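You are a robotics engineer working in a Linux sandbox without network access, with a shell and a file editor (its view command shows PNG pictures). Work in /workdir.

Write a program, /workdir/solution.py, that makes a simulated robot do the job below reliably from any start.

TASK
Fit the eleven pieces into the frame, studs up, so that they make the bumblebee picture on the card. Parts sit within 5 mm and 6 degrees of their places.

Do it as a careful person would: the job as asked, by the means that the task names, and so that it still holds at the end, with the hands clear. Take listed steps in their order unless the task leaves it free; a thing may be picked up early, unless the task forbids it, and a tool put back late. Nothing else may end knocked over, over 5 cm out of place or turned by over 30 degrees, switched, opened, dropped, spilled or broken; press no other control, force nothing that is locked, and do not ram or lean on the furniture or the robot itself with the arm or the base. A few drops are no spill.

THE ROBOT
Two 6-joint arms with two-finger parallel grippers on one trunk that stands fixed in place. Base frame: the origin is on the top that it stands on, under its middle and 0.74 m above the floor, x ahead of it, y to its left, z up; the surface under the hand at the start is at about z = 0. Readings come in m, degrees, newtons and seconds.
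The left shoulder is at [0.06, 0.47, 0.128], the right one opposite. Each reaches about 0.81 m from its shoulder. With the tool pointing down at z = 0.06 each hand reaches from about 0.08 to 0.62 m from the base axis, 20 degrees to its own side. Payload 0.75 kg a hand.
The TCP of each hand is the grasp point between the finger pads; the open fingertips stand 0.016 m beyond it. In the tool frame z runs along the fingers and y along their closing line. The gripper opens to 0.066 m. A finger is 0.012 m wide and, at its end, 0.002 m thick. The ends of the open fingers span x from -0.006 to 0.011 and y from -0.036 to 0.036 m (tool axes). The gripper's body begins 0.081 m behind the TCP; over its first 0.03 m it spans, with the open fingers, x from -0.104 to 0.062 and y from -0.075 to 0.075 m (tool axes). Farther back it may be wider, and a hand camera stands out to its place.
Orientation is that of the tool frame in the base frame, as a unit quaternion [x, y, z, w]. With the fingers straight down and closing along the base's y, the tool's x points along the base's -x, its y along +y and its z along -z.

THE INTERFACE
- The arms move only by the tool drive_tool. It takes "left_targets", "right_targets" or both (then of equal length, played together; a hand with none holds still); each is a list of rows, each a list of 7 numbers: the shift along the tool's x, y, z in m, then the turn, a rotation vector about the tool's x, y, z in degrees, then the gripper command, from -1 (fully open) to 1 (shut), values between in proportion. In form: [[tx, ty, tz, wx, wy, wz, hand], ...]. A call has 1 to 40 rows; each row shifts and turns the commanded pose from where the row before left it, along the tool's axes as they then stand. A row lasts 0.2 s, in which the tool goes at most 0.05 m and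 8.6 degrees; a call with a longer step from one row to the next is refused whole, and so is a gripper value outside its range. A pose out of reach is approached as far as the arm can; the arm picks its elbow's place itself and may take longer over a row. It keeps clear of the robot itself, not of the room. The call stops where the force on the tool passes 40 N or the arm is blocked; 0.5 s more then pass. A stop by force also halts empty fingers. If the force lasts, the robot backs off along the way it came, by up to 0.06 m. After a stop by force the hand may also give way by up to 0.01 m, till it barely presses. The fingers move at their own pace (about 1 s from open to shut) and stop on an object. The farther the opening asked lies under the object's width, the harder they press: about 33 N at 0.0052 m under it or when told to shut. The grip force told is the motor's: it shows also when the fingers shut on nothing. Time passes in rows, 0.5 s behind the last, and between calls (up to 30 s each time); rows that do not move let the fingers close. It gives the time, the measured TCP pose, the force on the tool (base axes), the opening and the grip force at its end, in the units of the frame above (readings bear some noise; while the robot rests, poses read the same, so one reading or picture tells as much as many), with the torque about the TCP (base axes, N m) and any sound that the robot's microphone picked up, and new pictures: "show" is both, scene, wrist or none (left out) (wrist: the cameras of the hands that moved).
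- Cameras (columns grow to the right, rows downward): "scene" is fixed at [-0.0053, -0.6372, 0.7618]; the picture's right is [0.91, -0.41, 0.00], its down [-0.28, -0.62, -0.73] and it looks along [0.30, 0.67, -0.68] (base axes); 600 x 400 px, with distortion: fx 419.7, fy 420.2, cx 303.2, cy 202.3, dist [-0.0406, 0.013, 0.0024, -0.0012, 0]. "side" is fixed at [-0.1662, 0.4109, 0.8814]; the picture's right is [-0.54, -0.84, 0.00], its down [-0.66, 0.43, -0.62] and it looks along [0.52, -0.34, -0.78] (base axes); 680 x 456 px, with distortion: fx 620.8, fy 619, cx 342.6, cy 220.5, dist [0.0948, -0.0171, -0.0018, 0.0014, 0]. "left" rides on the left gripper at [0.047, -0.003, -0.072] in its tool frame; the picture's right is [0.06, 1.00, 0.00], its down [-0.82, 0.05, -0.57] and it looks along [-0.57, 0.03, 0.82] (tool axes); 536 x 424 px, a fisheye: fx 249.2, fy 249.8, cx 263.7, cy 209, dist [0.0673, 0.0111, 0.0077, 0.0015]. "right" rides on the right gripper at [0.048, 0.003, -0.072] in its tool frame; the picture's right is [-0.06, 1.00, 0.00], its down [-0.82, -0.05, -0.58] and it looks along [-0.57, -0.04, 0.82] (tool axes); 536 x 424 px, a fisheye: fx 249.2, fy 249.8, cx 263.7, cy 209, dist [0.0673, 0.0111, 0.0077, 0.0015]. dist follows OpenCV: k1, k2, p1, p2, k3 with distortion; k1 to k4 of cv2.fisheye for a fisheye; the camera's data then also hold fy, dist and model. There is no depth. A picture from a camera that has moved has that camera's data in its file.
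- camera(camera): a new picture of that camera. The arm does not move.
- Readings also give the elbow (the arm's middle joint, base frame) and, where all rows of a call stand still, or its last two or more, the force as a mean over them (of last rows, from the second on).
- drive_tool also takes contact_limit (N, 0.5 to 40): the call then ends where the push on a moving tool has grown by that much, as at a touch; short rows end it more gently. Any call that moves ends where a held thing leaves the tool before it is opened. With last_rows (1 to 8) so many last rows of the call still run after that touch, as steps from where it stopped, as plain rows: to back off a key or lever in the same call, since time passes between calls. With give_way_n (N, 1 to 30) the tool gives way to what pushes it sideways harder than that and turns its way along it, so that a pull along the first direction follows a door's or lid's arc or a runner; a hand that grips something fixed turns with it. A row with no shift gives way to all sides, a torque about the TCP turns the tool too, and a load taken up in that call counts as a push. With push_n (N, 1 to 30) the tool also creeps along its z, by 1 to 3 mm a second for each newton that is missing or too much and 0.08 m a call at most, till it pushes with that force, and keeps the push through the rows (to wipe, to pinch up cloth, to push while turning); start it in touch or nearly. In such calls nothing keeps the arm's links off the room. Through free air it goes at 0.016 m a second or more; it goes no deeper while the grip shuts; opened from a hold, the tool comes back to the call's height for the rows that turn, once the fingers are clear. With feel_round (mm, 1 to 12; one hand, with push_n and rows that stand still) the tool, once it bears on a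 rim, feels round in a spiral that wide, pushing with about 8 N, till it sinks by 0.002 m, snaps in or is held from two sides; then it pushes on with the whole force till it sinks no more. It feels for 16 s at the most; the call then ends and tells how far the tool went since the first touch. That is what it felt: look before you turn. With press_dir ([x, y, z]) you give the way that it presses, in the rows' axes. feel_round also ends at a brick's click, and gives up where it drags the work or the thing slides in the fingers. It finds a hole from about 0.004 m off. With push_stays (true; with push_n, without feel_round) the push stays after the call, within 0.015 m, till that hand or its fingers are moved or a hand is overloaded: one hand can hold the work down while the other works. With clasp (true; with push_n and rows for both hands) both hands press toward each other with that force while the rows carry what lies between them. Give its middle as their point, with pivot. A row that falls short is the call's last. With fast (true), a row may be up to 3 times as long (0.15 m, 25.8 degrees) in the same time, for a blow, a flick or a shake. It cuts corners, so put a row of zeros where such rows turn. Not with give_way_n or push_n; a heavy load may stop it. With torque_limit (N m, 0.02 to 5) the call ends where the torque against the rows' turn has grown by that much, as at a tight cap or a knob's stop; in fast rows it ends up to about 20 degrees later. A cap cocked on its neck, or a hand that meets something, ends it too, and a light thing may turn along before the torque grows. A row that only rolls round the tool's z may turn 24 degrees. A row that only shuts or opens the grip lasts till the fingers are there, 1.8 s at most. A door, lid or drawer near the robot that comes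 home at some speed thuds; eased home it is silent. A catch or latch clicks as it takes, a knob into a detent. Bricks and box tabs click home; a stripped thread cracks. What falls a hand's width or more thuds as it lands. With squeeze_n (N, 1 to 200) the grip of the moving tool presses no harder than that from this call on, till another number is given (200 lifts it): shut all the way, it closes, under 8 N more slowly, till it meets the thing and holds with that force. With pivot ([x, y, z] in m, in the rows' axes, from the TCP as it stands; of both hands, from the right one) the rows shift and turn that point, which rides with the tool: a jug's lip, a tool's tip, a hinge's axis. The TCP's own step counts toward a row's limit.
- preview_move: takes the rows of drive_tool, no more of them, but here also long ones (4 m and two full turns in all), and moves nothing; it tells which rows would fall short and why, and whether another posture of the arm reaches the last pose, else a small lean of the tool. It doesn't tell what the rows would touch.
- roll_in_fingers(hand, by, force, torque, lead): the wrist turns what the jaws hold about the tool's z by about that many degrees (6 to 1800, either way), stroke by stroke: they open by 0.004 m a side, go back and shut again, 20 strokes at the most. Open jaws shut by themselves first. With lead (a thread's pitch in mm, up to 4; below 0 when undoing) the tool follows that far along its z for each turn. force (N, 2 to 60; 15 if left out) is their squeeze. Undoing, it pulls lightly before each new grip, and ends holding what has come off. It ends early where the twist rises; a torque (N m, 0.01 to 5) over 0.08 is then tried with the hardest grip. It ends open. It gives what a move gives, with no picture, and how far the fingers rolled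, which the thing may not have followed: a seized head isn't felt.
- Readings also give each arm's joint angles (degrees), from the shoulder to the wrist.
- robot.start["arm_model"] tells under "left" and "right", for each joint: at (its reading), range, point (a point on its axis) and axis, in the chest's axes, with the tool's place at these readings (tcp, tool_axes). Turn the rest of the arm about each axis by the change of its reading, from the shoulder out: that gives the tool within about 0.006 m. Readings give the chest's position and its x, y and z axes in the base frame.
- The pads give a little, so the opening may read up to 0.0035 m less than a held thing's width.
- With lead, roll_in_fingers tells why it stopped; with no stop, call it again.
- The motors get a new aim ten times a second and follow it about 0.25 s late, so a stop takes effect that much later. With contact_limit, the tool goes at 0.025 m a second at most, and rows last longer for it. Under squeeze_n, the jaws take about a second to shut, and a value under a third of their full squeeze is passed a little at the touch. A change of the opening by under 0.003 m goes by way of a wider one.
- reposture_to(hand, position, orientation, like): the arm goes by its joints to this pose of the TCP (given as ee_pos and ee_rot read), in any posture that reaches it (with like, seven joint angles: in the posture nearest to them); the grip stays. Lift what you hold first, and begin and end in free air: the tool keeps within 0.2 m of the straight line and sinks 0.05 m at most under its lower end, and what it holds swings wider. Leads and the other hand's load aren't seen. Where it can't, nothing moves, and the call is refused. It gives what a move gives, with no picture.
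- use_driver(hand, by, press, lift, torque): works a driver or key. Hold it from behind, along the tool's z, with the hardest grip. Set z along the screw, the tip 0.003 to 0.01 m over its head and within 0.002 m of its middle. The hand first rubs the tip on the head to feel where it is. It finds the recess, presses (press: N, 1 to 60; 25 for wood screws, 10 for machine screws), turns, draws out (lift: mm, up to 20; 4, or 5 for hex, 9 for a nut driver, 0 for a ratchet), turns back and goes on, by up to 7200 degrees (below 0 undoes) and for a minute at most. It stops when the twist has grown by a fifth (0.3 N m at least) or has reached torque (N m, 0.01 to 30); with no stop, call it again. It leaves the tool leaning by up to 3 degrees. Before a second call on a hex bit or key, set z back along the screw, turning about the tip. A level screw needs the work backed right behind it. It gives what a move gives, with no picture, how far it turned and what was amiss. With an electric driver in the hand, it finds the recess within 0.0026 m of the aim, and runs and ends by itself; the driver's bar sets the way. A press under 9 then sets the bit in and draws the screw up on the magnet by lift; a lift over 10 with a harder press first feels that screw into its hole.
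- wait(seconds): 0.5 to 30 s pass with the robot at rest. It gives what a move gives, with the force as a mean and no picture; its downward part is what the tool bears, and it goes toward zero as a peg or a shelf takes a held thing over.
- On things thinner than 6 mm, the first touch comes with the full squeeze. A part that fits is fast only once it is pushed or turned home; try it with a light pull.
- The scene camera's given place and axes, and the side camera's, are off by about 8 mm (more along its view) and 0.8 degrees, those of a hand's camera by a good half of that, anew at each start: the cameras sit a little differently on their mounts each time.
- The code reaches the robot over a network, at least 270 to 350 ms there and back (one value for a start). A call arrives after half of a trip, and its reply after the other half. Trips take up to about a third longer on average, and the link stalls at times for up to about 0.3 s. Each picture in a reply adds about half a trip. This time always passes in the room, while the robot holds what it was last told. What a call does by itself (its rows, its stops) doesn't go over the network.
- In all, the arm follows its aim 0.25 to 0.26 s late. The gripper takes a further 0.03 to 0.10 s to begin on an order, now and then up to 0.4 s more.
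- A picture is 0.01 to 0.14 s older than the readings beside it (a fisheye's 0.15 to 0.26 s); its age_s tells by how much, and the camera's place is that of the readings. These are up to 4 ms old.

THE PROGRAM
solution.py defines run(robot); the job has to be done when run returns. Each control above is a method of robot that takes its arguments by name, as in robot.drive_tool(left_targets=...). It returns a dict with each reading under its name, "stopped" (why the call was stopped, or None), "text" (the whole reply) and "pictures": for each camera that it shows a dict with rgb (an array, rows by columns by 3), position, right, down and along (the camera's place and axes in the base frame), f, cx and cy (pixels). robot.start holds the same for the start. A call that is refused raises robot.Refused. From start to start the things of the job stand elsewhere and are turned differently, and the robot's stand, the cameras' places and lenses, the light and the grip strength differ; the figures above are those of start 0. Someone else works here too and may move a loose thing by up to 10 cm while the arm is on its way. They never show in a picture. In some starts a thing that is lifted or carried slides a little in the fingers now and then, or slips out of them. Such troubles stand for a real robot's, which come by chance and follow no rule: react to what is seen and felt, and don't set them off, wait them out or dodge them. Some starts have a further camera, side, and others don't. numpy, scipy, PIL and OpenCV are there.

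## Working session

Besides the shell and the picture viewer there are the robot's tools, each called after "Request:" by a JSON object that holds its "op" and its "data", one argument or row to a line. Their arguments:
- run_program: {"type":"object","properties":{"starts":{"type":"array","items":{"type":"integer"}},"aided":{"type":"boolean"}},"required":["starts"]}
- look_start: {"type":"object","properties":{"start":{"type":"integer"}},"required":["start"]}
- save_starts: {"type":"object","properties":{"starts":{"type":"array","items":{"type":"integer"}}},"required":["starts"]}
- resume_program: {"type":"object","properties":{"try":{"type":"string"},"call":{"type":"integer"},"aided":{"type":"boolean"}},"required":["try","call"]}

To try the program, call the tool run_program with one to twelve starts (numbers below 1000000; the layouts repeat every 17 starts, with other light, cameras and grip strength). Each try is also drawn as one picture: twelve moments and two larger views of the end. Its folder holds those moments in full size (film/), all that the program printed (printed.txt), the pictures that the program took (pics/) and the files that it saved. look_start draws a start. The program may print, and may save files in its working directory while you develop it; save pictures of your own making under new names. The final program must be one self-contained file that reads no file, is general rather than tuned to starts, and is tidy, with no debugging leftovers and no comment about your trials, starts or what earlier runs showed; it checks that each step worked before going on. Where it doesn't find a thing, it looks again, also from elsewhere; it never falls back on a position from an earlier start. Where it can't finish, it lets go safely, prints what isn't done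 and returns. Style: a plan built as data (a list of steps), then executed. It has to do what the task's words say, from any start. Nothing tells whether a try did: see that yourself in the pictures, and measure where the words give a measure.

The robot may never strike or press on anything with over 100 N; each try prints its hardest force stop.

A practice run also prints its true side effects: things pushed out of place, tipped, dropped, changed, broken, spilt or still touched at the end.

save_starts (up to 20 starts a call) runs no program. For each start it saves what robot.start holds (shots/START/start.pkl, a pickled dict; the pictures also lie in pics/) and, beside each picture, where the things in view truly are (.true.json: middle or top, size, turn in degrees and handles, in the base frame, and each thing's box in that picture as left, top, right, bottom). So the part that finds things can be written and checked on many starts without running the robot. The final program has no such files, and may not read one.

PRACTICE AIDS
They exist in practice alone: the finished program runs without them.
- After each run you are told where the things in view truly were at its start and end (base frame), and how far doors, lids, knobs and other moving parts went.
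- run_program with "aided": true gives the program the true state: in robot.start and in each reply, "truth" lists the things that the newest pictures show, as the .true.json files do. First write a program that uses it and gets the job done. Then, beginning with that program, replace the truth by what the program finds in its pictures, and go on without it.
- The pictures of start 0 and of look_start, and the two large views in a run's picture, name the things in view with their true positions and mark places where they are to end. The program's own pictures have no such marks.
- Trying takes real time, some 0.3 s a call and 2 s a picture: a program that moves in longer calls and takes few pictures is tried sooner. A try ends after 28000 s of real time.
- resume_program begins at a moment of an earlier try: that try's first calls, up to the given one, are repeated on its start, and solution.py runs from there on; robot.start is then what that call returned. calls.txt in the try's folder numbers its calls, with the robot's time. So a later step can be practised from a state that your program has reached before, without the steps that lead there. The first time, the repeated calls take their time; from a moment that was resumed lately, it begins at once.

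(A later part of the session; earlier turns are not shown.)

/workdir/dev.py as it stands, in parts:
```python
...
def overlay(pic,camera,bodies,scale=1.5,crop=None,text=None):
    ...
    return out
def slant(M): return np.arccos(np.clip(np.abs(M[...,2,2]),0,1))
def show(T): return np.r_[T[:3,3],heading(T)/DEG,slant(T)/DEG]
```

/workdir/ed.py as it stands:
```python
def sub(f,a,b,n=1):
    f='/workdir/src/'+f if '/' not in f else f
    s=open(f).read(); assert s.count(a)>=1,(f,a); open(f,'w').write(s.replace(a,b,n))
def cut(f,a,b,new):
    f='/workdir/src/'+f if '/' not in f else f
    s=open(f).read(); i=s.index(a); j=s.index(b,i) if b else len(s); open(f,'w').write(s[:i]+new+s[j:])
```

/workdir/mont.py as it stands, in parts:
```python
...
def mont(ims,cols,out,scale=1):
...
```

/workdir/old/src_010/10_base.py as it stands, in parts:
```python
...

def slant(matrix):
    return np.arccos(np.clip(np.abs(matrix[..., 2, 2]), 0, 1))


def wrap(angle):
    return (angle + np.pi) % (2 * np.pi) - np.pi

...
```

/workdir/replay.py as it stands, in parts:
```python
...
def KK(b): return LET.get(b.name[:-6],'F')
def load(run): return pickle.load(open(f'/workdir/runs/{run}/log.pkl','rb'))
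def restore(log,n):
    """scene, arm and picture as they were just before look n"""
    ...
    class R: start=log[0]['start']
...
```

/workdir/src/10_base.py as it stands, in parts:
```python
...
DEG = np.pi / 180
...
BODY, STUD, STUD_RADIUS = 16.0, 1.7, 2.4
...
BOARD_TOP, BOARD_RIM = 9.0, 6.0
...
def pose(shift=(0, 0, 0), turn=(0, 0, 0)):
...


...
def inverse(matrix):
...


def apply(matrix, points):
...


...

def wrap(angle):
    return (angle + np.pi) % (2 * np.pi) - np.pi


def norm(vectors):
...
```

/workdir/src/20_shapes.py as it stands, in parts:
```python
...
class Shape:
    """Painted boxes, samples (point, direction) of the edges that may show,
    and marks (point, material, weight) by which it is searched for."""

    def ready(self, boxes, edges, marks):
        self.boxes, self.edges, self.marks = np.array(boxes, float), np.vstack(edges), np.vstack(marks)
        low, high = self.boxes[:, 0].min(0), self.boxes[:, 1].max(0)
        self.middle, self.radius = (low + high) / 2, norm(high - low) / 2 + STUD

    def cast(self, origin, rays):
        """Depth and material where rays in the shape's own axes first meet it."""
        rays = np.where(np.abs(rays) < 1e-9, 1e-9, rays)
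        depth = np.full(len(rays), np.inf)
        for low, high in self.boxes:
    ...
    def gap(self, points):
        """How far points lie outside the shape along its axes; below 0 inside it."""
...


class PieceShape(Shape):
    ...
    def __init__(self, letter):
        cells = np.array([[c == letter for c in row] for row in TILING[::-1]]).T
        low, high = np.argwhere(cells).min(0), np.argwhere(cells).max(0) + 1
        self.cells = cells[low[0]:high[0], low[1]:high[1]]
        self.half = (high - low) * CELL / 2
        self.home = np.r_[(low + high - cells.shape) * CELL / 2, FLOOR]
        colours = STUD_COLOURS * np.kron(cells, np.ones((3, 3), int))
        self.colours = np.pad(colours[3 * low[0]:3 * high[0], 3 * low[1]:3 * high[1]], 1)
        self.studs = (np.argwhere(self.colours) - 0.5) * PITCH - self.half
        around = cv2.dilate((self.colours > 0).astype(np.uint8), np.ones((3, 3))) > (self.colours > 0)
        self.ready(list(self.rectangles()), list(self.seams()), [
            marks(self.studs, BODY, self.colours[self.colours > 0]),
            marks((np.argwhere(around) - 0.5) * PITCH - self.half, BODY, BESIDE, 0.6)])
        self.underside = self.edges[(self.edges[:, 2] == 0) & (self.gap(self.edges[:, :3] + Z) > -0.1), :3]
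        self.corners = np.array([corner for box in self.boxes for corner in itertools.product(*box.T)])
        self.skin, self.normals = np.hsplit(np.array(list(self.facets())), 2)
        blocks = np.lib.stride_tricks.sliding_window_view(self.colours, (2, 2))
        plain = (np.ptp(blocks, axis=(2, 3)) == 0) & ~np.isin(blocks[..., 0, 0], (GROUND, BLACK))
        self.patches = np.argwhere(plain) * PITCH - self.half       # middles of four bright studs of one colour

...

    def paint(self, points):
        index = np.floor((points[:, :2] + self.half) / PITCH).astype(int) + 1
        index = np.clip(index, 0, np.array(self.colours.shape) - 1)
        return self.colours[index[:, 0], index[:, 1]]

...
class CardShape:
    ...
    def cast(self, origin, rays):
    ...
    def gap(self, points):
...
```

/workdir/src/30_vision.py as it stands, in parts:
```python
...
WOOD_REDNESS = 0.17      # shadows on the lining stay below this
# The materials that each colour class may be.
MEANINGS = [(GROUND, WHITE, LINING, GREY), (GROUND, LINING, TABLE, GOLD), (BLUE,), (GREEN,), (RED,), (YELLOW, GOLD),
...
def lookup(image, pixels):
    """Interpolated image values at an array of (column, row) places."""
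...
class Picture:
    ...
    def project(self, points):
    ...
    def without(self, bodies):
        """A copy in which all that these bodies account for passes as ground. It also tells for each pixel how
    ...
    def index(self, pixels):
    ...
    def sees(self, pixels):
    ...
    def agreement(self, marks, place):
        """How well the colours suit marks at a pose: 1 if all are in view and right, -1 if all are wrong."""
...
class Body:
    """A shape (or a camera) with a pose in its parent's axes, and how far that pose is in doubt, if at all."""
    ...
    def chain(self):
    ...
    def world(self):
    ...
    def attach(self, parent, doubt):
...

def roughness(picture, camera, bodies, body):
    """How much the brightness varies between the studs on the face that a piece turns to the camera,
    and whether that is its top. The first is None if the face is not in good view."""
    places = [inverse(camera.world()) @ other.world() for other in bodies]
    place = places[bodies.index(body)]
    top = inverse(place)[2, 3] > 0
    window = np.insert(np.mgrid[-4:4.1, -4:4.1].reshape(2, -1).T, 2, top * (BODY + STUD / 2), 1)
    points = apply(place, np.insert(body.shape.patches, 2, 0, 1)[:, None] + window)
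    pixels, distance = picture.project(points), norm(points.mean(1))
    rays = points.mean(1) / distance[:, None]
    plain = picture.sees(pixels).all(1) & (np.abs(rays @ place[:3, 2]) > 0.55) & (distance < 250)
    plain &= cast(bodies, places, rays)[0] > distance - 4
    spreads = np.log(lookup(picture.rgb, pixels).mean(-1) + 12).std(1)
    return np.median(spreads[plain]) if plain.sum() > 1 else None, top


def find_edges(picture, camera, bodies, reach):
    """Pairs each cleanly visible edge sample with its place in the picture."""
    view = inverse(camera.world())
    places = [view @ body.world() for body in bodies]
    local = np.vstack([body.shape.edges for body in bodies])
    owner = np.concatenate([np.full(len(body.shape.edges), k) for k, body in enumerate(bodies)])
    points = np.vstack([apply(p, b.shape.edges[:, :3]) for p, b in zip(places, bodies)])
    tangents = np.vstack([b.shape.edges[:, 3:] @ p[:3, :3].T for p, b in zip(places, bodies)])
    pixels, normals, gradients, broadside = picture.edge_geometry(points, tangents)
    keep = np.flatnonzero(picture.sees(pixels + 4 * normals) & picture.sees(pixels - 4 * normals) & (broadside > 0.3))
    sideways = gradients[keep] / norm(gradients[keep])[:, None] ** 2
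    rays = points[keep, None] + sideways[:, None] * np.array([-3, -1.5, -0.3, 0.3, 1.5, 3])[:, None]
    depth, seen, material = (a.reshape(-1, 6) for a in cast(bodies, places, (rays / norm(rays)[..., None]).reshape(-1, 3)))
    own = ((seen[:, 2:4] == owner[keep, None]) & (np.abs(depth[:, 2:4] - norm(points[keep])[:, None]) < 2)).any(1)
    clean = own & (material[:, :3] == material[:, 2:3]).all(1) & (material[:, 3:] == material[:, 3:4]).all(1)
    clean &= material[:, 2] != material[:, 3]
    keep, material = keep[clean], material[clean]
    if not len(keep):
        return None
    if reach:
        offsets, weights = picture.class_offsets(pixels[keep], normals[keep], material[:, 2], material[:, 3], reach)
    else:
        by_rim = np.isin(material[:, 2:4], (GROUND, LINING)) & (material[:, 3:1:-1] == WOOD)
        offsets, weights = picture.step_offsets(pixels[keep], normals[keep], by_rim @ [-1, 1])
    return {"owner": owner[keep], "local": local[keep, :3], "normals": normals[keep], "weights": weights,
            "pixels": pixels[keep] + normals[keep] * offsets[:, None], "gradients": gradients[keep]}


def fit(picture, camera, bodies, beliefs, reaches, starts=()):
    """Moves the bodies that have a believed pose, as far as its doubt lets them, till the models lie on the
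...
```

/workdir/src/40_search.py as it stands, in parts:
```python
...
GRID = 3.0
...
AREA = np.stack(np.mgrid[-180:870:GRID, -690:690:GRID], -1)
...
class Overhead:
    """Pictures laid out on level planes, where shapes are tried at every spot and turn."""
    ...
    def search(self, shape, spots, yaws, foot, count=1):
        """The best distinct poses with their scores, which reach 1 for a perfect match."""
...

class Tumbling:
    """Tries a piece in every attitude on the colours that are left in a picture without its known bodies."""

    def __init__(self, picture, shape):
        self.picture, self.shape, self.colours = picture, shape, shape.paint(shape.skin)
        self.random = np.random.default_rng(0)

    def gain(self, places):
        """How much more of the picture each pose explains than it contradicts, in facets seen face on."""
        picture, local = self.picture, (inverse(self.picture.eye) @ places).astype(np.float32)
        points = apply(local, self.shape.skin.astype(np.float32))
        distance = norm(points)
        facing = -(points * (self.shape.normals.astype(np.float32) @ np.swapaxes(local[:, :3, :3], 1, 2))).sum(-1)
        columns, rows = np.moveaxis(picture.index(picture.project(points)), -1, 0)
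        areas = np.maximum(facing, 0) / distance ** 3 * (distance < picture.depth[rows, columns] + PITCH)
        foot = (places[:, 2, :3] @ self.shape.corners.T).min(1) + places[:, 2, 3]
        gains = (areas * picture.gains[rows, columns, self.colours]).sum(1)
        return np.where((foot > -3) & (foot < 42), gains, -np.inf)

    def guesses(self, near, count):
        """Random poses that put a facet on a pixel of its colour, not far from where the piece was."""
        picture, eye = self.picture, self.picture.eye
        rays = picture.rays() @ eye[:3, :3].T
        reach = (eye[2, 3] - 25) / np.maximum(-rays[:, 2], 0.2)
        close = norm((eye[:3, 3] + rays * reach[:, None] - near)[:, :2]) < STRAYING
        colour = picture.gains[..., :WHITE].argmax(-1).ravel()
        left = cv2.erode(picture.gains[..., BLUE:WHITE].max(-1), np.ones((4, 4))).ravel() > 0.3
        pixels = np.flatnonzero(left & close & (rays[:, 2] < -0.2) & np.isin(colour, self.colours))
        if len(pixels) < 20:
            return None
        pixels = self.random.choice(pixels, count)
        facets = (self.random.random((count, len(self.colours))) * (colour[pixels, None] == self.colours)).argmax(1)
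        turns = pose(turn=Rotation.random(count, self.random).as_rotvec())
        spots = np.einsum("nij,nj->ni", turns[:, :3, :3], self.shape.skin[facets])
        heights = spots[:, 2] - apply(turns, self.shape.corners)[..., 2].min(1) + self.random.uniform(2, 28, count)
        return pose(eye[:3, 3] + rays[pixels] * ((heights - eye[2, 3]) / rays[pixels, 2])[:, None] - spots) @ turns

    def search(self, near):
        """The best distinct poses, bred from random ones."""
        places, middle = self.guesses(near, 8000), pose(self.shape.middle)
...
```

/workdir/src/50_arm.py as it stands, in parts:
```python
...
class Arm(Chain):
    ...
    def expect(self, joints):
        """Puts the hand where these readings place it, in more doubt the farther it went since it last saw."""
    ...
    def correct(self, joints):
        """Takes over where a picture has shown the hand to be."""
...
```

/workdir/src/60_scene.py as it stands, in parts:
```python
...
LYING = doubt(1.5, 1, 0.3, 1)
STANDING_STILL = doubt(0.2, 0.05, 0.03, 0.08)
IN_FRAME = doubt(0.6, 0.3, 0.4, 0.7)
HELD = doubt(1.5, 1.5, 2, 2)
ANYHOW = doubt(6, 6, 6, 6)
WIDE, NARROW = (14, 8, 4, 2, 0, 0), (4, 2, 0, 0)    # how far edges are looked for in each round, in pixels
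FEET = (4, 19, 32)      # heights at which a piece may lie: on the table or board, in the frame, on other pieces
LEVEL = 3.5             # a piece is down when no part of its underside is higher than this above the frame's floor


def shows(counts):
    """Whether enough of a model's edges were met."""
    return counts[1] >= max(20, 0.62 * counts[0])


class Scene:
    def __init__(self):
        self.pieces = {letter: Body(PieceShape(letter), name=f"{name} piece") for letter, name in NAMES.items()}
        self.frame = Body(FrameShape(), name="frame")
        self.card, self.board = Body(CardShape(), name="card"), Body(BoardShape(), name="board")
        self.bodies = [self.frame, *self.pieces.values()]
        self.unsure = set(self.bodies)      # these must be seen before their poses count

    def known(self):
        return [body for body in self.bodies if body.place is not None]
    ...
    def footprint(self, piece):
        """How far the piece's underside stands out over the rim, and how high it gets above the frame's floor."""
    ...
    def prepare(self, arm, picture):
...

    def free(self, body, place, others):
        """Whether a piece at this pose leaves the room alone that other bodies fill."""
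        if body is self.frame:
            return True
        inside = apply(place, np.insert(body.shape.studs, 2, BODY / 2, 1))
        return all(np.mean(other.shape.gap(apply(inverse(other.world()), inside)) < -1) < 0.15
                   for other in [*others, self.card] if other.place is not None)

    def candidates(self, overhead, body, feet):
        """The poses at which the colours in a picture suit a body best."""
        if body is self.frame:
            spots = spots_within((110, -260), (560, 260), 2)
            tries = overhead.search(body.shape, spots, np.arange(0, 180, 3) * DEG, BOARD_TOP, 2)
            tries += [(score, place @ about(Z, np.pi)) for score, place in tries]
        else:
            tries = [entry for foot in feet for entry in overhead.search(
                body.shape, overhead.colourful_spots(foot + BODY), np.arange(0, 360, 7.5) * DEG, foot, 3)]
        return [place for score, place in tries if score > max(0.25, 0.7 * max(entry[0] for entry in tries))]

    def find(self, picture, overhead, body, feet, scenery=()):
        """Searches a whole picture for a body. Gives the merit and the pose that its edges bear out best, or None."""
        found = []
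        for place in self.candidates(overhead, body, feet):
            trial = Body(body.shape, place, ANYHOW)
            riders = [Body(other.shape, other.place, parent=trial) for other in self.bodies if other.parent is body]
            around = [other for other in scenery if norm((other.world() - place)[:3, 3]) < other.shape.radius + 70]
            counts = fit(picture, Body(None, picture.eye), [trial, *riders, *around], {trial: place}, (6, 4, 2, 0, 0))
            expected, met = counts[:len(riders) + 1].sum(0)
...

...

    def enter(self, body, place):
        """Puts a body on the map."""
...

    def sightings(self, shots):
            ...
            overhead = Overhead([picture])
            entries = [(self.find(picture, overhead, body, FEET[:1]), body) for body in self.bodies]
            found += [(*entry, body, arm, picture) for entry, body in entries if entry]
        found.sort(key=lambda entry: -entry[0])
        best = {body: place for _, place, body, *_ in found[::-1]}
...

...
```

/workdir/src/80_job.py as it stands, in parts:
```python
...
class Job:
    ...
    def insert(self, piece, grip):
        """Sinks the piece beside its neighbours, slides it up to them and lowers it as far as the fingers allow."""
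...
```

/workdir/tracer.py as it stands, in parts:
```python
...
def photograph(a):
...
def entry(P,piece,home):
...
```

```bash
cd /workdir && export OMP_NUM_THREADS=1 && python - <<'E'
from ed import *
cut('30_vision.py','def roughness(','def find_edges(','''def wrong_face(picture, camera, bodies, body):
    """Whether the picture plainly shows a smooth face where a piece should have studs, or the reverse."""
    if not len(body.shape.patches):
        return False
    places = [inverse(camera.world()) @ other.world() for other in bodies]
    place = places[bodies.index(body)]
    studded = inverse(place)[2, 3] > BODY
    window = np.insert(np.mgrid[-4:4.1, -4:4.1].reshape(2, -1).T, 2, studded * (BODY + STUD / 2), 1)
    points = apply(place, np.insert(body.shape.patches, 2, 0, 1)[:, None] + window)
    pixels, distance = picture.project(points), norm(points.mean(1))
    rays = points.mean(1) / distance[:, None]
    plain = picture.sees(pixels).all(1) & (np.abs(rays @ place[:3, 2]) > 0.55) & (distance < 250)
    plain &= cast(bodies, places, rays)[0] > distance - 4
    spreads = np.log(lookup(picture.rgb, pixels).mean(-1) + 12).std(1)[plain]
    return len(spreads) > 1 and (np.median(spreads) < SMOOTH if studded else np.median(spreads) > 2 * SMOOTH)


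''')
sub('30_vision.py','''# The materials that each''','''SMOOTH = 0.022           # the brightness varies less than this on a face without studs
# The materials that each''')
sub('20_shapes.py','''    and marks (point, material, weight) by which it is searched for."""
''','''    and marks (point, material, weight) by which it is searched for."""

    patches = ()    # the middles of squares of four bright studs of one colour
''')
sub('20_shapes.py',"       # middles of four bright studs of one colour","")
sub('10_base.py','''def wrap(angle):''','''def slant(matrix):
    """How far a pose's z leans from straight up."""
    return np.arccos(np.clip(matrix[..., 2, 2], -1, 1))


def wrap(angle):''')
sub('40_search.py','''        foot = (places[:, 2, :3] @ self.shape.corners.T).min(1) + places[:, 2, 3]
        gains = (areas * picture.gains[rows, columns, self.colours]).sum(1)
        return np.where((foot > -3) & (foot < 42), gains, -np.inf)
''','''        gains, feet = (areas * picture.gains[rows, columns, self.colours]).sum(1), self.shape.foot(places)
        return np.where((feet > -5) & (feet < 42), gains, -np.inf)
''')
sub('40_search.py','''        heights = spots[:, 2] - apply(turns, self.shape.corners)[..., 2].min(1) + self''','''        heights = spots[:, 2] - self.shape.foot(turns) + self''')
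sub('40_search.py',"in facets seen face on.","as a solid angle.")
sub('20_shapes.py','''    def paint(self, points):
        index''','''    def foot(self, places):
        """The height of the lowest corner."""
        return apply(places, self.corners)[..., 2].min(-1)

    def paint(self, points):
        index''')
f='60_scene.py'
cut(f,'def shows(counts)','class Scene','''def share_met(counts):
    """The share of a model's edges that were met, marked down where few should show."""
    return counts[1] / max(counts[0], 32)


''')
sub(f,"LEVEL = 3.5","SHOWING, PLAINLY = 0.62, 0.8    # shares of a model's edges that must be met, as a rule and where it is unsure\nLEVEL = 3.5")
sub(f,'''must be seen before their poses count
''','''must be seen before their poses count
        self.glimpses = {}                  # where something was seen that may be a missing piece
''')
cut(f,'    def free(self','    def candidates','''    def free(self, body, place, others):
        """Whether a piece at this pose leaves the room alone that other bodies fill."""
        if body is self.frame:
            return True
        inside = apply(place, np.insert(body.shape.studs, 2, BODY / 4, 1))
        return all(np.mean(other.shape.gap(apply(inverse(other.world()), inside)) < -1) < 0.15
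                   for other in [*others, self.card] if other.place is not None)

    def supported(self, piece, place, others):
        """Whether a piece at this pose rests on anything."""
        skin = apply(place, piece.shape.skin)
        gaps = [other.shape.gap(apply(inverse(other.world()), skin)).min() for other in others]
        return min([piece.shape.foot(place) - BOARD_TOP, *gaps]) < 7

''')
cut(f,'    def find(self','    def enter(','''    def bear_out(self, picture, body, place, scenery):
        """Fits a body from a guessed pose. Gives the pose and how well its edges bear it out, from 0 to 1."""
        trial, camera = Body(body.shape, place, ANYHOW), Body(None, picture.eye)
        riders = [Body(other.shape, other.place, parent=trial) for other in self.bodies if other.parent is body]
        around = [other for other in scenery if norm((other.world() - place)[:3, 3]) < other.shape.radius + 70]
        bodies = [trial, *riders, *around]
        expected, met = fit(picture, camera, bodies, {trial: place}, (6, 4, 2, 0, 0))[:len(riders) + 1].sum(0)
        possible = self.free(body, trial.place, [other for other in scenery if other not in self.unsure])
        return trial.place, met / max(expected, 50) * (possible and not wrong_face(picture, camera, bodies, trial))

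    def find_level(self, overhead, body, feet, scenery=()):
        """Searches a whole picture for a body that lies about level. Gives (merit, share, pose), the best first."""
        picture = overhead.pictures[0]
        found = [self.bear_out(picture, body, place, scenery) for place in self.candidates(overhead, body, feet)]
        found = [(picture.agreement(body.shape.marks, place) * share ** 2, share, place) for place, share in found]
        return sorted((entry for entry in found if entry[0] > 0.3), key=lambda entry: -entry[0])

    def find(self, picture, body, scenery):
        """The best pose of a body in a picture, or None. A loose piece may have fallen into any attitude."""
        picture = picture.without([*scenery, self.card])
        held = body.parent not in (None, self.frame)
        found = [entry[1:] for entry in self.find_level(Overhead([picture]), body, [body.world()[2, 3]] if held else FEET, scenery)]
        if held or body is self.frame or found and found[0][0] > 0.9:
            return found[0][1] if found else None
        tumbling = Tumbling(picture, body.shape)
        guesses = tumbling.search(picture.eye[:3, 3] if body.place is None else body.world()[:3, 3])
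        for place, share in (self.bear_out(picture, body, guess, scenery) for guess in guesses):
            in_view = picture.sees(picture.project(apply(inverse(picture.eye) @ place, body.shape.skin))).mean()
            if share > PLAINLY and in_view > 0.9 and self.supported(body, place, scenery):
                found.append((share, place))
        gains = [tumbling.gain(place[None])[0] * share ** 2 for share, place in found]
        if guesses:
            self.glimpses[body] = apply(guesses[0], body.shape.middle)
        return found[np.argmax(gains)][1] if found and max(gains) > 0 else None

    def match(self, arm, picture, bodies, reaches, starts=()):
        """Fits the hand and the bodies together, leaving out those that fail. Gives the ones that show, with their
        shares, and the ones that should but do not. The frame counts as showing when a piece in it does."""
        arm.expect(picture.read)
        failed, beliefs = [], {link: link.place for body in [arm.hand, *bodies] for link in body.chain()}
        while bodies:
            counts = fit(picture, arm.camera, bodies, beliefs, reaches, [s for s in starts if s[0] in bodies])
            shares = {body: share_met(count) for body, count in zip(bodies, counts)}
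            showing = {link: shares[body] for body in sorted(bodies, key=shares.get) for link in body.chain()
                       if shares[body] > SHOWING and not wrong_face(picture, arm.camera, bodies, body)}
            bad = [body for body, count in zip(bodies, counts) if count[0] >= 32 and body not in showing]
            if showing and not bad:
                arm.correct(picture.read)
                picture.eye = arm.camera.world()
                return {body: showing[body] for body in self.bodies if body in showing}, failed
            for body in beliefs:
                body.place = beliefs[body]
            failed += bad
            bodies = [body for body in bodies if bad and body not in bad]
        return {}, failed

    def observe(self, arm, wanted=()):
        """Takes a picture and brings the map up to date. What is wanted, or is not where it was, is searched
        for. Gives the bodies that show."""
        picture = arm.photograph()
        self.prepare(arm, picture)
        span = 110 + arm.hand.place[2, 3]
        near = [body for body in self.known() if norm((body.world() - arm.hand.place)[:2, 3]) < span + body.shape.radius]
        seen, failed = self.match(arm, picture, near, WIDE)
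        seen = [body for body, share in seen.items() if share > PLAINLY or body not in self.unsure]
        starts = {}
        for body in self.bodies:
            if body not in seen and (body in wanted or body in failed) and body.parent not in starts:
                place = self.find(picture, body, [other for other in near if body not in other.chain()])
                if place is not None:
                    if body.place is None:
                        self.enter(body, place)
                    starts[body] = inverse(body.parent.world()) @ place if body.parent else place
        if starts:
            again = self.match(arm, picture, list(dict.fromkeys([*near, *starts])), NARROW, starts.items())[0]
            seen = [body for body in again if body in seen or body in starts]
        self.unsure = (self.unsure | set(failed)) - set(seen)
        for body in seen:
            if body is self.frame:
                body.doubt = STANDING_STILL
            elif body.parent is not arm.hand:
                in_frame = self.frame.place is not None and max(self.footprint(body)) < LEVEL and slant(body.world()) < 1
                body.attach(*((self.frame, IN_FRAME) if in_frame else (None, LYING if slant(body.world()) < ASKEW else HELD)))
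        return seen

''')
sub(f,"LEVEL = 3.5","ASKEW = 8 * DEG         # a piece that leans more does not lie flat on one thing\nLEVEL = 3.5")
sub(f,'''            entries = [(self.find(picture, overhead, body, FEET[:1]), body) for body in self.bodies]
            found += [(*entry, body, arm, picture) for entry, body in entries if entry]
''','''            found += [(merit, place, body, arm, picture) for body in self.bodies
                      for merit, _, place in self.find_level(overhead, body, FEET[:1])[:1]]
''')
sub('/workdir/dev.py',"def slant(M): return np.arccos(np.clip(np.abs(M[...,2,2]),0,1))\n","")
E
cat > t26.py <<'E'
from replay import *
D=pickle.load(open('tumbled.pkl','rb'))
ims=[]
for x in sys.argv[1:]:
    r,a_,b_,k=x.split(':'); run='011_start'+r
    for n in range(int(a_),int(b_)+1):
        t=time.time(); S,a,e=restore(D[run],n); b=S.pieces[k]; S.unsure.add(b); seen=S.observe(a,[b]); p=S.picture
        tr=[r for r in e['raw'] if r['name'].startswith(b.name[:-6]+' mos')]; tr=(np.array(tr[0]['centre'])*1e3,tr[0].get('tilt',0)) if tr else None
        g=S.glimpses.get(b)
        print(r,n,k,'FOUND %s tilt %.0f'%((apply(b.world(),b.shape.middle)-(tr[0] if tr else 0)).round(0),slant(b.world())/DEG) if b in seen else 'glimpse %s'%(None if g is None else (g-(tr[0] if tr else 0)).round(0)),'true',tr and tr[1],'unsure',''.join(map(KK,S.unsure)),'%.1fs'%(time.time()-t))
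E
(python t26.py 32:62:70:T 32:239:254:S 32:220:224:T > o0.txt & python t26.py 31:89:99:S 25:82:90:S 19:55:64:B > o1.txt; wait); cat o0.txt o1.txt
```

```text
32 62 T glimpse [-1. -0.  7.] true 90 unsure T 2.3s
32 63 T FOUND [-1. -1. -1.] tilt 87 true 90 unsure  2.5s
32 64 T glimpse [ 0. -1.  5.] true 90 unsure T 2.4s
32 65 T FOUND [-1. -1. -2.] tilt 84 true 90 unsure  2.4s
32 66 T glimpse [ 44.  52. -16.] true 90 unsure T 1.7s
32 67 T FOUND [ 10.   2. -19.] tilt 89 true 90 unsure  2.3s
32 68 T glimpse [ 43.  65. -16.] true 90 unsure T 1.7s
32 69 T glimpse [ 3. -4. -8.] true 90 unsure T 2.7s
32 70 T FOUND [ 10.   2. -12.] tilt 0 true 90 unsure  2.2s
32 239 S glimpse [-2.  7. 35.] true 90 unsure ST 4.0s
32 240 S glimpse [-16.   8.  31.] true 90 unsure SMT 6.3s
32 241 S glimpse [ 0. -1. 34.] true 90 unsure ST 4.3s
32 242 S glimpse [-16.  10.  32.] true 90 unsure S 2.2s
32 243 S glimpse [-9. -7. 21.] true 90 unsure S 2.0s
32 244 S glimpse [-1. -3. 25.] true 90 unsure ST 5.2s
32 245 S glimpse [-1. -2. 24.] true 90 unsure S 2.4s
32 246 S glimpse [-5. -2. 38.] true 90 unsure S 2.2s
32 247 S glimpse None true 90 unsure S 1.1s
32 248 S glimpse None true 90 unsure S 1.4s
32 249 S glimpse [ 1. 20. 31.] true 90 unsure TS 4.3s
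32 250 S glimpse [160.  77.  12.] true 90 unsure S 1.4s
32 251 S glimpse [ 2. 19. 21.] true 90 unsure S 1.7s
32 252 S glimpse [ 0. -8. 33.] true 90 unsure S 2.6s
32 253 S glimpse None true 90 unsure S 0.5s
32 254 S glimpse None true 90 unsure S 0.4s
32 220 T FOUND [-1. -2. -0.] tilt 178 true 180 unsure  3.1s
32 221 T glimpse None true 180 unsure T 0.4s
32 222 T glimpse None true 180 unsure T 0.4s
32 223 T glimpse None true 180 unsure T 0.4s
32 224 T glimpse [-6. -5.  5.] true 180 unsure T 2.1s
31 89 S glimpse [-9. -2. 16.] true 43 unsure S 1.9s
31 90 S glimpse [-8. -7.  8.] true 43 unsure S 1.9s
31 91 S glimpse [-6. -4.  8.] true 43 unsure S 1.8s
31 92 S glimpse [-21. -12.  19.] true 43 unsure S 1.7s
31 93 S glimpse None true 43 unsure S 0.9s
31 94 S glimpse None true 43 unsure S 1.6s
31 95 S glimpse None true 43 unsure S 0.5s
31 96 S glimpse [-19.  64.  28.] true 43 unsure S 1.1s
31 97 S glimpse None true 43 unsure S 1.5s
31 98 S glimpse None true 43 unsure S 0.7s
31 99 S glimpse None true 43 unsure S 1.2s
25 82 S FOUND [3. 2. 1.] tilt 25 true 24 unsure  2.8s
25 83 S FOUND [1. 2. 2.] tilt 24 true 24 unsure  2.7s
25 84 S FOUND [3. 2. 1.] tilt 25 true 24 unsure  2.8s
25 85 S FOUND [1. 1. 3.] tilt 24 true 24 unsure  2.8s
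25 86 S FOUND [2. 1. 4.] tilt 23 true 24 unsure  2.5s
25 87 S glimpse [-0.  1.  4.] true 24 unsure S 2.6s
25 88 S FOUND [3. 4. 0.] tilt 0 true 24 unsure  2.9s
25 89 S glimpse None true 24 unsure S 1.8s
25 90 S glimpse None true 24 unsure S 0.4s
19 55 B glimpse [  2.   4. -11.] true 90 unsure B 2.0s
19 56 B FOUND [-3.  1. -1.] tilt 89 true 90 unsure  2.3s
19 57 B glimpse [ 1. -2. 14.] true 90 unsure B 2.3s
19 58 B glimpse [-5.  1.  7.] true 90 unsure B 2.3s
19 59 B glimpse [-10.  -4.  31.] true 90 unsure B 2.6s
19 60 B glimpse [ 44. -46.  54.] true 90 unsure B 1.7s
19 61 B glimpse [-4.  3.  2.] true 90 unsure B 2.8s
19 62 B glimpse [49. 47. 41.] true 90 unsure B 1.7s
19 63 B glimpse [-6.  1.  3.] true 90 unsure B 2.1s
19 64 B glimpse [-16.   7.  17.] true 90 unsure B 3.2s
```

```bash
cd /workdir && export OMP_NUM_THREADS=1 && python - <<'E'
from ed import *
f='40_search.py'
cut(f,'class Tumbling','    def guesses','''class Tumbling:
    """Tries a piece in every attitude on the colours that are left in a picture without its known bodies."""

    def __init__(self, picture, shape, scenery):
        self.picture, self.shape, self.colours = picture, shape, shape.paint(shape.skin)
        self.random = np.random.default_rng(0)
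        sky = pose((300, 0, 1e5))
        rays = np.insert(AREA, 2, 0, -1).reshape(-1, 3) - sky[:3, 3]
        depth = cast(scenery, [inverse(sky) @ body.world() for body in scenery], rays / norm(rays)[:, None])[0]
        heights = np.maximum(norm(rays) - depth, 0).reshape(AREA.shape[:2])
        self.lowest = cv2.erode(heights, np.ones((3, 3)))
        self.highest = cv2.dilate(np.maximum(heights, BOARD_TOP), np.ones((3, 3)))

    def resting(self, places):
        """1 for poses that rest on the table or the scenery, less for those that float or sink in."""
        points = apply(places, self.shape.skin + self.shape.normals)
        cells = np.clip(np.rint((points[..., :2] - AREA[0, 0]) / GRID), 0, np.array(AREA.shape[:2]) - 1).astype(int)
        sunk, afloat = ((points[..., 2] - heights[cells[..., 0], cells[..., 1]]).min(1) for heights in (self.lowest, self.highest))
        return 1 / (1 + (np.minimum(sunk + 3, 0) / 6) ** 2 + (np.maximum(afloat - 2, 0) / 6) ** 2)

    def gain(self, places):
        """How much more of the picture each pose explains than it contradicts."""
        picture, local = self.picture, (inverse(self.picture.eye) @ places).astype(np.float32)
        points = apply(local, self.shape.skin.astype(np.float32))
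        distance = norm(points)
        facing = -(points * (self.shape.normals.astype(np.float32) @ np.swapaxes(local[:, :3, :3], 1, 2))).sum(-1)
        columns, rows = np.moveaxis(picture.index(picture.project(points)), -1, 0)
        areas = np.maximum(facing, 0) / distance ** 3 * (distance < picture.depth[rows, columns] + PITCH)
        gains = (areas * picture.gains[rows, columns, self.colours]).sum(1)
        return np.minimum(gains, gains * self.resting(places))

''')
f='60_scene.py'
cut(f,'    def supported(','    def candidates','')
cut(f,'        tumbling = Tumbling(','    def match(','''        tumbling = Tumbling(picture, body.shape, [other for other in scenery if other not in self.unsure])
        guesses = tumbling.search(picture.eye[:3, 3] if body.place is None else body.world()[:3, 3])
        for place, share in (self.bear_out(picture, body, guess, scenery) for guess in guesses):
            in_view = picture.sees(picture.project(apply(inverse(picture.eye) @ place, body.shape.skin))).mean()
            if share * in_view > 0.72:
                found.append((share, place))
        if guesses:
            self.glimpses[body] = apply(guesses[0], body.shape.middle)
        found = [(tumbling.gain(place[None])[0] * share ** 2, place) for share, place in found
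                 if tumbling.resting(place[None]) > 0.5]
        return max((entry for entry in found if entry[0] > 0), key=lambda entry: entry[0], default=(0, None))[1]

''')
sub(f,'''        starts = {}
        for body in self.bodies:
            if body not in seen''','''        self.unsure, starts = (self.unsure | set(failed)) - set(seen), {}
        for body in self.bodies:
            if body not in seen''')
sub(f,'''        self.unsure = (self.unsure | set(failed)) - set(seen)
        for body in seen:
''','''        for body in seen:
            self.unsure.discard(body)
''')
E
(python t26.py 32:62:70:T 32:239:254:S 32:220:224:T > o0.txt & python t26.py 31:89:99:S 25:82:90:S 19:55:64:B > o1.txt; wait); cat o0.txt o1.txt
```

```text
32 62 T FOUND [-0. -1. -1.] tilt 83 true 90 unsure  3.3s
32 63 T FOUND [-1. -1. -1.] tilt 87 true 90 unsure  3.4s
32 64 T glimpse [-1. -0.  4.] true 90 unsure T 3.4s
32 65 T FOUND [-1. -1. -2.] tilt 84 true 90 unsure  3.4s
32 66 T glimpse [63. 22. 37.] true 90 unsure T 2.4s
32 67 T FOUND [  8.   2. -17.] tilt 87 true 90 unsure  3.2s
32 68 T glimpse [68. 47. 32.] true 90 unsure T 2.4s
32 69 T glimpse [-2. -0.  1.] true 90 unsure T 3.5s
32 70 T FOUND [ 11.   2. -12.] tilt 0 true 90 unsure  3.1s
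32 239 S glimpse [-7. -5.  0.] true 90 unsure ST 6.1s
32 240 S glimpse [-1. -2.  6.] true 90 unsure TSM 8.5s
32 241 S glimpse [-7. -1.  4.] true 90 unsure ST 5.8s
32 242 S glimpse [-2. -2.  7.] true 90 unsure S 3.5s
32 243 S glimpse [-6. -5.  4.] true 90 unsure S 2.7s
32 244 S glimpse [ 3. -0.  5.] true 90 unsure ST 6.3s
32 245 S glimpse [-9. -0. -4.] true 90 unsure S 2.7s
32 246 S glimpse [ 1.  2. -5.] true 90 unsure S 2.5s
32 247 S glimpse None true 90 unsure S 1.3s
32 248 S glimpse None true 90 unsure S 1.5s
32 249 S glimpse [ 0. -0.  1.] true 90 unsure ST 6.3s
32 250 S glimpse [146.  60.  31.] true 90 unsure S 2.9s
32 251 S glimpse [10. -1.  8.] true 90 unsure S 3.0s
32 252 S glimpse [-1. 27.  2.] true 90 unsure S 3.3s
32 253 S glimpse None true 90 unsure S 0.6s
32 254 S glimpse None true 90 unsure S 0.5s
32 220 T FOUND [-1. -2. -0.] tilt 177 true 180 unsure  3.4s
32 221 T glimpse None true 180 unsure T 0.5s
32 222 T glimpse None true 180 unsure T 0.4s
32 223 T glimpse None true 180 unsure T 0.4s
32 224 T FOUND [-1. -2. -0.] tilt 179 true 180 unsure  2.5s
31 89 S FOUND [ 2. -4.  4.] tilt 42 true 43 unsure  2.6s
31 90 S glimpse [-9. -7. 10.] true 43 unsure S 2.8s
31 91 S glimpse [ 0. -5. -4.] true 43 unsure S 2.4s
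31 92 S glimpse [-8.  6.  3.] true 43 unsure S 2.2s
31 93 S glimpse None true 43 unsure S 1.2s
31 94 S glimpse None true 43 unsure S 2.0s
31 95 S glimpse None true 43 unsure S 0.8s
31 96 S glimpse [-13.  51.  25.] true 43 unsure S 1.5s
31 97 S glimpse None true 43 unsure S 2.0s
31 98 S glimpse None true 43 unsure S 1.0s
31 99 S glimpse None true 43 unsure S 1.7s
25 82 S FOUND [3. 2. 1.] tilt 25 true 24 unsure  3.6s
25 83 S FOUND [1. 2. 2.] tilt 24 true 24 unsure  3.6s
25 84 S FOUND [3. 2. 1.] tilt 25 true 24 unsure  3.7s
25 85 S FOUND [1. 1. 3.] tilt 24 true 24 unsure  4.3s
25 86 S FOUND [2. 1. 5.] tilt 25 true 24 unsure  3.3s
25 87 S glimpse [-7. -1. 12.] true 24 unsure S 3.4s
25 88 S FOUND [ 3.  3. -1.] tilt 0 true 24 unsure  3.8s
25 89 S glimpse None true 24 unsure S 2.2s
25 90 S glimpse None true 24 unsure S 0.4s
19 55 B glimpse [ 4. 22. 24.] true 90 unsure B 2.7s
19 56 B FOUND [-3.  1. -1.] tilt 89 true 90 unsure  2.9s
19 57 B glimpse [-0. -3. 11.] true 90 unsure B 2.5s
19 58 B glimpse [-5.  1.  6.] true 90 unsure B 2.5s
19 59 B glimpse [-4.  1.  9.] true 90 unsure B 3.2s
19 60 B glimpse [ 48. -38.  28.] true 90 unsure B 2.0s
19 61 B glimpse [-4.  4.  3.] true 90 unsure B 3.4s
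19 62 B glimpse [49. 52. 46.] true 90 unsure B 2.9s
19 63 B FOUND [-7.  0. -0.] tilt 93 true 90 unsure  2.6s
19 64 B glimpse [-18.   7.  19.] true 90 unsure B 3.8s
```

```bash
cd /workdir && export OMP_NUM_THREADS=1 && cat > t27.py <<'E'
from replay import *
D=pickle.load(open('tumbled.pkl','rb'))
_b=Scene.bear_out; R=[]
def bo(S,p,body,place,scenery):
    pl,sh=_b(S,p,body,place,scenery); R.append((body,place,pl,sh,p,scenery,[o for o in scenery if o not in S.unsure])); return pl,sh
Scene.bear_out=bo
ims=[]
for x in sys.argv[1:]:
    r,n,k=x.split(':'); n=int(n); R.clear()
    S,a,e=restore(D['011_start'+r] if '011_start'+r in D else load(r),n); b=S.pieces[k]; S.unsure.add(b); seen=S.observe(a,[b])
    tr=[r for r in e['raw'] if r['name'].startswith(b.name[:-6]+' mos')][0]; c=np.array(tr['centre'])*1e3; print(x,b in seen,c,tr.get('tilt'),'frame',show(S.frame.place),show(e['truth']['F']) if 'F' in e['truth'] else '')
    Q=[q for q in R if q[0] is b]
    if not Q: continue
    T=Tumbling(Q[0][4],b.shape,Q[0][6]); p=Q[0][4]
    for _,g,pl,sh,_,sc,_ in Q: print('   guess',(apply(g,b.shape.middle)-c).round(0),'%.0f g%.1f'%(slant(g)/DEG,T.gain(g[None])[0]*1e4),'->',(apply(pl,b.shape.middle)-c).round(0),'%.0f share %.2f g%.1f rest %.2f view %.2f'%(slant(pl)/DEG,sh,T.gain(pl[None])[0]*1e4,T.resting(pl[None])[0],p.sees(p.project(apply(inverse(p.eye)@pl,b.shape.skin))).mean()))
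    best=max(Q,key=lambda q:q[3]); u=p.project(apply(inverse(p.eye),c)).astype(int); u=np.clip(u,80,[456,344]); crop=(u[0]-80,u[1]-80,u[0]+80,u[1]+80)
    ims+=[overlay(p,Body(None,p.eye),[],2.4,crop),overlay(p,Body(None,p.eye),[Body(b.shape,best[2]),*best[5]],2.4,crop,text=x)]
mont(ims,4,'view/a.png')
E
python t27.py 32:240:S 32:249:S 19:61:B 32:67:T 32:70:T 32:64:T
```

```text
32:240:S False [239.  20.  33.] 90 frame [375.53  19.43   8.97  93.7    0.08] [376.  22.   9.  94.   0.]
   guess [-11.  25. -21.] 0 g-0.4 -> [-12.  25. -21.] 2 share 0.11 g-0.5 rest 1.00 view 1.00
   guess [  1.  34. -21.] 0 g-0.6 -> [  2.  34. -22.] 2 share 0.06 g-0.3 rest 1.00 view 1.00
   guess [ -8.  22. -21.] 0 g-0.3 -> [ -9.  20. -22.] 2 share 0.10 g-1.9 rest 1.00 view 1.00
   guess [-17.  25.  -6.] 0 g-0.4 -> [-17.  24.  -5.] 0 share 0.06 g-0.7 rest 0.35 view 1.00
   guess [-23.  19.  -6.] 0 g-0.6 -> [-23.  19.  -6.] 3 share 0.12 g-0.5 rest 0.50 view 0.93
   guess [-14.  25.  -6.] 0 g-1.3 -> [-14.  23.  -5.] 2 share 0.06 g-2.1 rest 0.40 view 1.00
   guess [-20.  25.   7.] 0 g-1.4 -> [-20.  25.   7.] 1 share 0.08 g-0.9 rest 0.08 view 1.00
   guess [-20.  -5.   7.] 0 g-0.8 -> [-21.  -7.   6.] 1 share 0.18 g-0.5 rest 0.09 view 1.00
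   guess [-14.  28.   7.] 0 g-1.6 -> [-14.  25.   9.] 3 share 0.13 g-1.7 rest 0.07 view 1.00
   guess [-1. -2.  6.] 94 g7.2 -> [-2. -2.  3.] 89 share 0.68 g6.8 rest 1.00 view 1.00
   guess [ 1. -6.  9.] 77 g6.7 -> [ 4. -6.  9.] 79 share 0.16 g6.5 rest 1.00 view 1.00
   guess [ 5. -6.  9.] 106 g6.5 -> [ 3. -6. 11.] 106 share 0.32 g6.1 rest 0.93 view 1.00
   guess [ 6. -0.  6.] 68 g6.3 -> [ 6. -0.  5.] 67 share 0.46 g6.2 rest 1.00 view 1.00
   guess [-6.  1.  3.] 90 g6.3 -> [-3. -1.  2.] 87 share 0.75 g6.2 rest 1.00 view 1.00
   guess [-1.  8.  8.] 110 g6.0 -> [-3.  6. 11.] 110 share 0.43 g4.6 rest 0.73 view 1.00
   guess [5. 4. 3.] 115 g6.0 -> [4. 3. 5.] 114 share 0.46 g5.8 rest 0.95 view 1.00
   guess [-3.  5.  5.] 73 g5.8 -> [-4.  5. 12.] 70 share 0.52 g2.8 rest 0.44 view 1.00
32:249:S False [239.  20.  33.] 90 frame [375.57  19.44   8.96  93.71   0.09] [376.  22.   9.  94.   0.]
   guess [-14.  13. -21.] 0 g-0.2 -> [-13.  14. -22.] 2 share 0.17 g-0.1 rest 1.00 view 1.00
   guess [ 19. -62. -21.] 0 g-0.0 -> [ 18. -62. -21.] 2 share 0.18 g-0.0 rest 1.00 view 1.00
   guess [  4. -65. -21.] 0 g-0.0 -> [  0. -64. -22.] 2 share 0.29 g0.1 rest 1.00 view 0.92
   guess [-14.  25.  -6.] 0 g-0.2 -> [-12.  26.  -6.] 2 share 0.15 g-0.1 rest 0.48 view 1.00
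   guess [ 19. -47.  -6.] 0 g-0.1 -> [ 18. -48.  -6.] 2 share 0.18 g-0.0 rest 0.45 view 1.00
   guess [  4. -50.  -6.] 0 g-0.1 -> [ -1. -50.  -6.] 3 share 0.31 g0.1 rest 0.58 view 0.84
   guess [-11.  34.   7.] 0 g-0.2 -> [-11.  34.   9.] 1 share 0.15 g-0.3 rest 0.07 view 1.00
   guess [ 19. -35.   7.] 0 g-0.2 -> [ 18. -36.   7.] 2 share 0.20 g-0.1 rest 0.09 view 1.00
   guess [22. -5.  7.] 0 g0.0 -> [21. -5.  5.] 8 share 0.40 g0.1 rest 0.77 view 1.00
   guess [ 0. -0.  1.] 90 g0.9 -> [-0.  2.  2.] 92 share 0.80 g0.9 rest 1.00 view 1.00
   guess [2. 3. 8.] 89 g0.9 -> [2. 4. 9.] 89 share 0.55 g0.7 rest 0.91 view 1.00
   guess [-1. -6.  2.] 77 g0.8 -> [-1. -5. -0.] 80 share 0.79 g0.8 rest 1.00 view 1.00
   guess [ 4. -8. 10.] 101 g0.8 -> [ 2. -9. 11.] 111 share 0.42 g0.6 rest 0.88 view 1.00
   guess [ -8. -13.   3.] 53 g0.8 -> [ -5. -13.   1.] 58 share 0.44 g0.7 rest 1.00 view 1.00
   guess [5. 6. 6.] 109 g0.8 -> [3. 4. 3.] 105 share 0.48 g0.8 rest 1.00 view 1.00
   guess [-1. -5.  9.] 110 g0.8 -> [-0. -6.  9.] 112 share 0.54 g0.8 rest 1.00 view 1.00
   guess [ 2. -5.  8.] 67 g0.8 -> [ 1. -8.  7.] 69 share 0.50 g0.8 rest 1.00 view 1.00
19:61:B False [326.   1.  41.] 90 frame [327.4   17.33   9.01  85.37   0.01] [330.  17.   9.  85.   0.]
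   guess [  4.  -1. -14.] 0 g-1.0 -> [  8.  -3. -13.] 4 share 0.28 g-2.5 rest 1.00 view 1.00
   guess [-4.  4.  3.] 95 g3.6 -> [-4.  2.  1.] 91 share 0.86 g3.8 rest 1.00 view 1.00
   guess [-7.  4.  8.] 86 g2.9 -> [-3.  2.  1.] 91 share 0.93 g3.8 rest 1.00 view 1.00
   guess [-8.  2. 11.] 83 g2.8 -> [-6.  3.  9.] 89 share 0.81 g2.6 rest 0.86 view 1.00
   guess [-8. 18. 21.] 80 g2.1 -> [-4. 13.  8.] 80 share 0.56 g0.4 rest 0.22 view 1.00
   guess [-7. 36. 22.] 112 g1.9 -> [-7. 38. 28.] 112 share 0.72 g1.3 rest 0.96 view 1.00
   guess [-8. 17. 23.] 71 g1.6 -> [-8. 19. 21.] 75 share 0.14 g0.9 rest 0.94 view 1.00
   guess [-12.  -5.  17.] 96 g1.6 -> [-12.  -4.  18.] 95 share 0.68 g1.1 rest 1.00 view 1.00
   guess [-4. 20. 18.] 67 g1.5 -> [-5. 18. 15.] 72 share 0.64 g0.9 rest 0.53 view 1.00
32:67:T True [374. -27.  29.] 90 frame [375.6   20.14   8.95  93.52   0.02] [375.  21.   9.  94.   0.]
   guess [  7.   3. -17.] 0 g0.3 -> [ 1.  0. -6.] 11 share 0.64 g1.1 rest 0.97 view 1.00
   guess [-2.  0. -2.] 0 g0.7 -> [-1. -0. -2.] 15 share 0.74 g1.1 rest 1.00 view 1.00
   guess [-2. 48. -2.] 0 g0.0 -> [ 1. 50. -7.] 3 share 0.59 g0.0 rest 0.11 view 1.00
   guess [-8. -3. 11.] 0 g0.6 -> [-3. -1.  2.] 17 share 0.78 g1.1 rest 1.00 view 1.00
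   guess [-8. 42. 11.] 0 g-0.5 -> [-4. 45.  5.] 2 share 0.00 g0.1 rest 0.42 view 1.00
   guess [-5. -3. 10.] 94 g2.1 -> [-2. -1.  1.] 87 share 0.95 g2.1 rest 1.00 view 1.00
   guess [-3. -1.  5.] 94 g2.0 -> [-1. -1. -0.] 87 share 0.92 g2.0 rest 1.00 view 1.00
   guess [-3. -2. -0.] 45 g1.8 -> [-1. -0. -1.] 41 share 0.82 g1.4 rest 1.00 view 1.00
   guess [-0.  1. -3.] 102 g1.6 -> [-2. -1. -0.] 94 share 0.84 g1.5 rest 1.00 view 1.00
   guess [-7. -1. 15.] 127 g1.6 -> [-9.  0. 10.] 126 share 0.76 g0.6 rest 0.79 view 1.00
   guess [-2. -1.  4.] 155 g1.4 -> [ 0.  1. -3.] 158 share 0.72 g0.7 rest 0.61 view 1.00
   guess [-23.  -1.  34.] 103 g1.4 -> [-23.  -1.  34.] 104 share 0.10 g1.4 rest 1.00 view 1.00
   guess [ 2. -0. -4.] 11 g1.4 -> [-0.  0. -3.] 15 share 0.74 g1.1 rest 1.00 view 1.00
32:70:T True [374. -27.  29.] 90 frame [375.5   20.12   8.94  93.51   0.02] [375.  21.   9.  94.   0.]
   guess [ 13.   3. -17.] 0 g0.2 -> [ 7.  1. -9.] 3 share 0.69 g0.2 rest 0.21 view 1.00
   guess [ -2.   0. -17.] 0 g0.0 -> [ -4.   0. -15.] 6 share 0.00 g-0.1 rest 0.26 view 1.00
   guess [ 1.  0. -2.] 0 g0.9 -> [ 2.  0. -4.] 3 share 0.80 g0.9 rest 1.00 view 1.00
   guess [-14.  -3.  -2.] 0 g-0.4 -> [-4.  1. -6.] 18 share 0.00 g0.2 rest 0.30 view 1.00
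   guess [-20.  -3.  11.] 0 g-0.0 -> [-13.  -2.   5.] 24 share 0.58 g0.6 rest 1.00 view 1.00
   guess [-0.  1. -3.] 77 g1.6 -> [ 1. -0. -4.] 84 share 0.98 g1.5 rest 1.00 view 1.00
   guess [-9. -2.  5.] 56 g1.4 -> [-1. -1. -1.] 72 share 0.93 g1.5 rest 1.00 view 1.00
   guess [-13.  -2.  13.] 71 g1.4 -> [ 2.  1. -5.] 81 share 0.98 g0.8 rest 0.52 view 1.00
   guess [-9. -1.  9.] 100 g1.4 -> [ 3.  0. -5.] 90 share 1.00 g1.2 rest 0.83 view 1.00
   guess [-4. -2.  1.] 99 g1.2 -> [-0. -1. -2.] 95 share 0.89 g1.2 rest 1.00 view 1.00
   guess [-15.  -3.  14.] 110 g1.2 -> [-1. -1. -1.] 91 share 0.99 g1.5 rest 1.00 view 1.00
   guess [-17.  -5.  15.] 104 g1.1 -> [-1. -1. -1.] 99 share 0.89 g1.1 rest 1.00 view 1.00
   guess [-7. -1.  5.] 112 g1.1 -> [ 0. -0. -3.] 96 share 0.90 g1.1 rest 0.99 view 1.00
32:64:T False [374. -27.  29.] 90 frame [375.47  20.25   8.95  93.48   0.02] [375.  21.   9.  94.   0.]
   guess [  4.   0. -17.] 0 g0.6 -> [  2.  -1. -15.] 5 share 0.00 g0.4 rest 0.20 view 1.00
   guess [  1.  48. -17.] 0 g0.1 -> [-2. 46. -9.] 3 share 0.00 g0.1 rest 0.07 view 1.00
   guess [-2.  0. -2.] 0 g2.0 -> [-2. -1. -0.] 2 share 0.51 g1.9 rest 1.00 view 1.00
   guess [-2. 48. -2.] 0 g0.1 -> [-3. 47. -1.] 2 share 0.00 g0.0 rest 0.18 view 1.00
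   guess [-5. 48. 11.] 0 g0.6 -> [-2. 47.  3.] 3 share 0.00 g0.3 rest 0.43 view 1.00
   guess [-1. -0.  4.] 126 g4.3 -> [ 0. -1. -0.] 122 share 0.58 g3.9 rest 1.00 view 1.00
   guess [-1.  1.  8.] 85 g4.3 -> [-1. -0. -0.] 86 share 0.69 g3.9 rest 1.00 view 1.00
   guess [-1.  1. -0.] 80 g4.2 -> [-1. -1. -2.] 83 share 0.74 g3.9 rest 1.00 view 1.00
   guess [-1.  2. 12.] 167 g3.8 -> [-2. -1.  1.] 178 share 0.00 g2.8 rest 1.00 view 1.00
   guess [-1.  1.  6.] 6 g3.5 -> [-3. -1.  1.] 3 share 0.48 g2.0 rest 1.00 view 1.00
   guess [-1.  2.  8.] 101 g3.3 -> [-2.  1.  3.] 96 share 0.73 g3.1 rest 1.00 view 1.00
   guess [-0. -1.  3.] 58 g3.2 -> [ 1. -1. -1.] 56 share 0.53 g3.1 rest 1.00 view 1.00
   guess [0. 0. 5.] 93 g3.0 -> [-1. -1. -1.] 96 share 0.71 g2.8 rest 1.00 view 1.00
```

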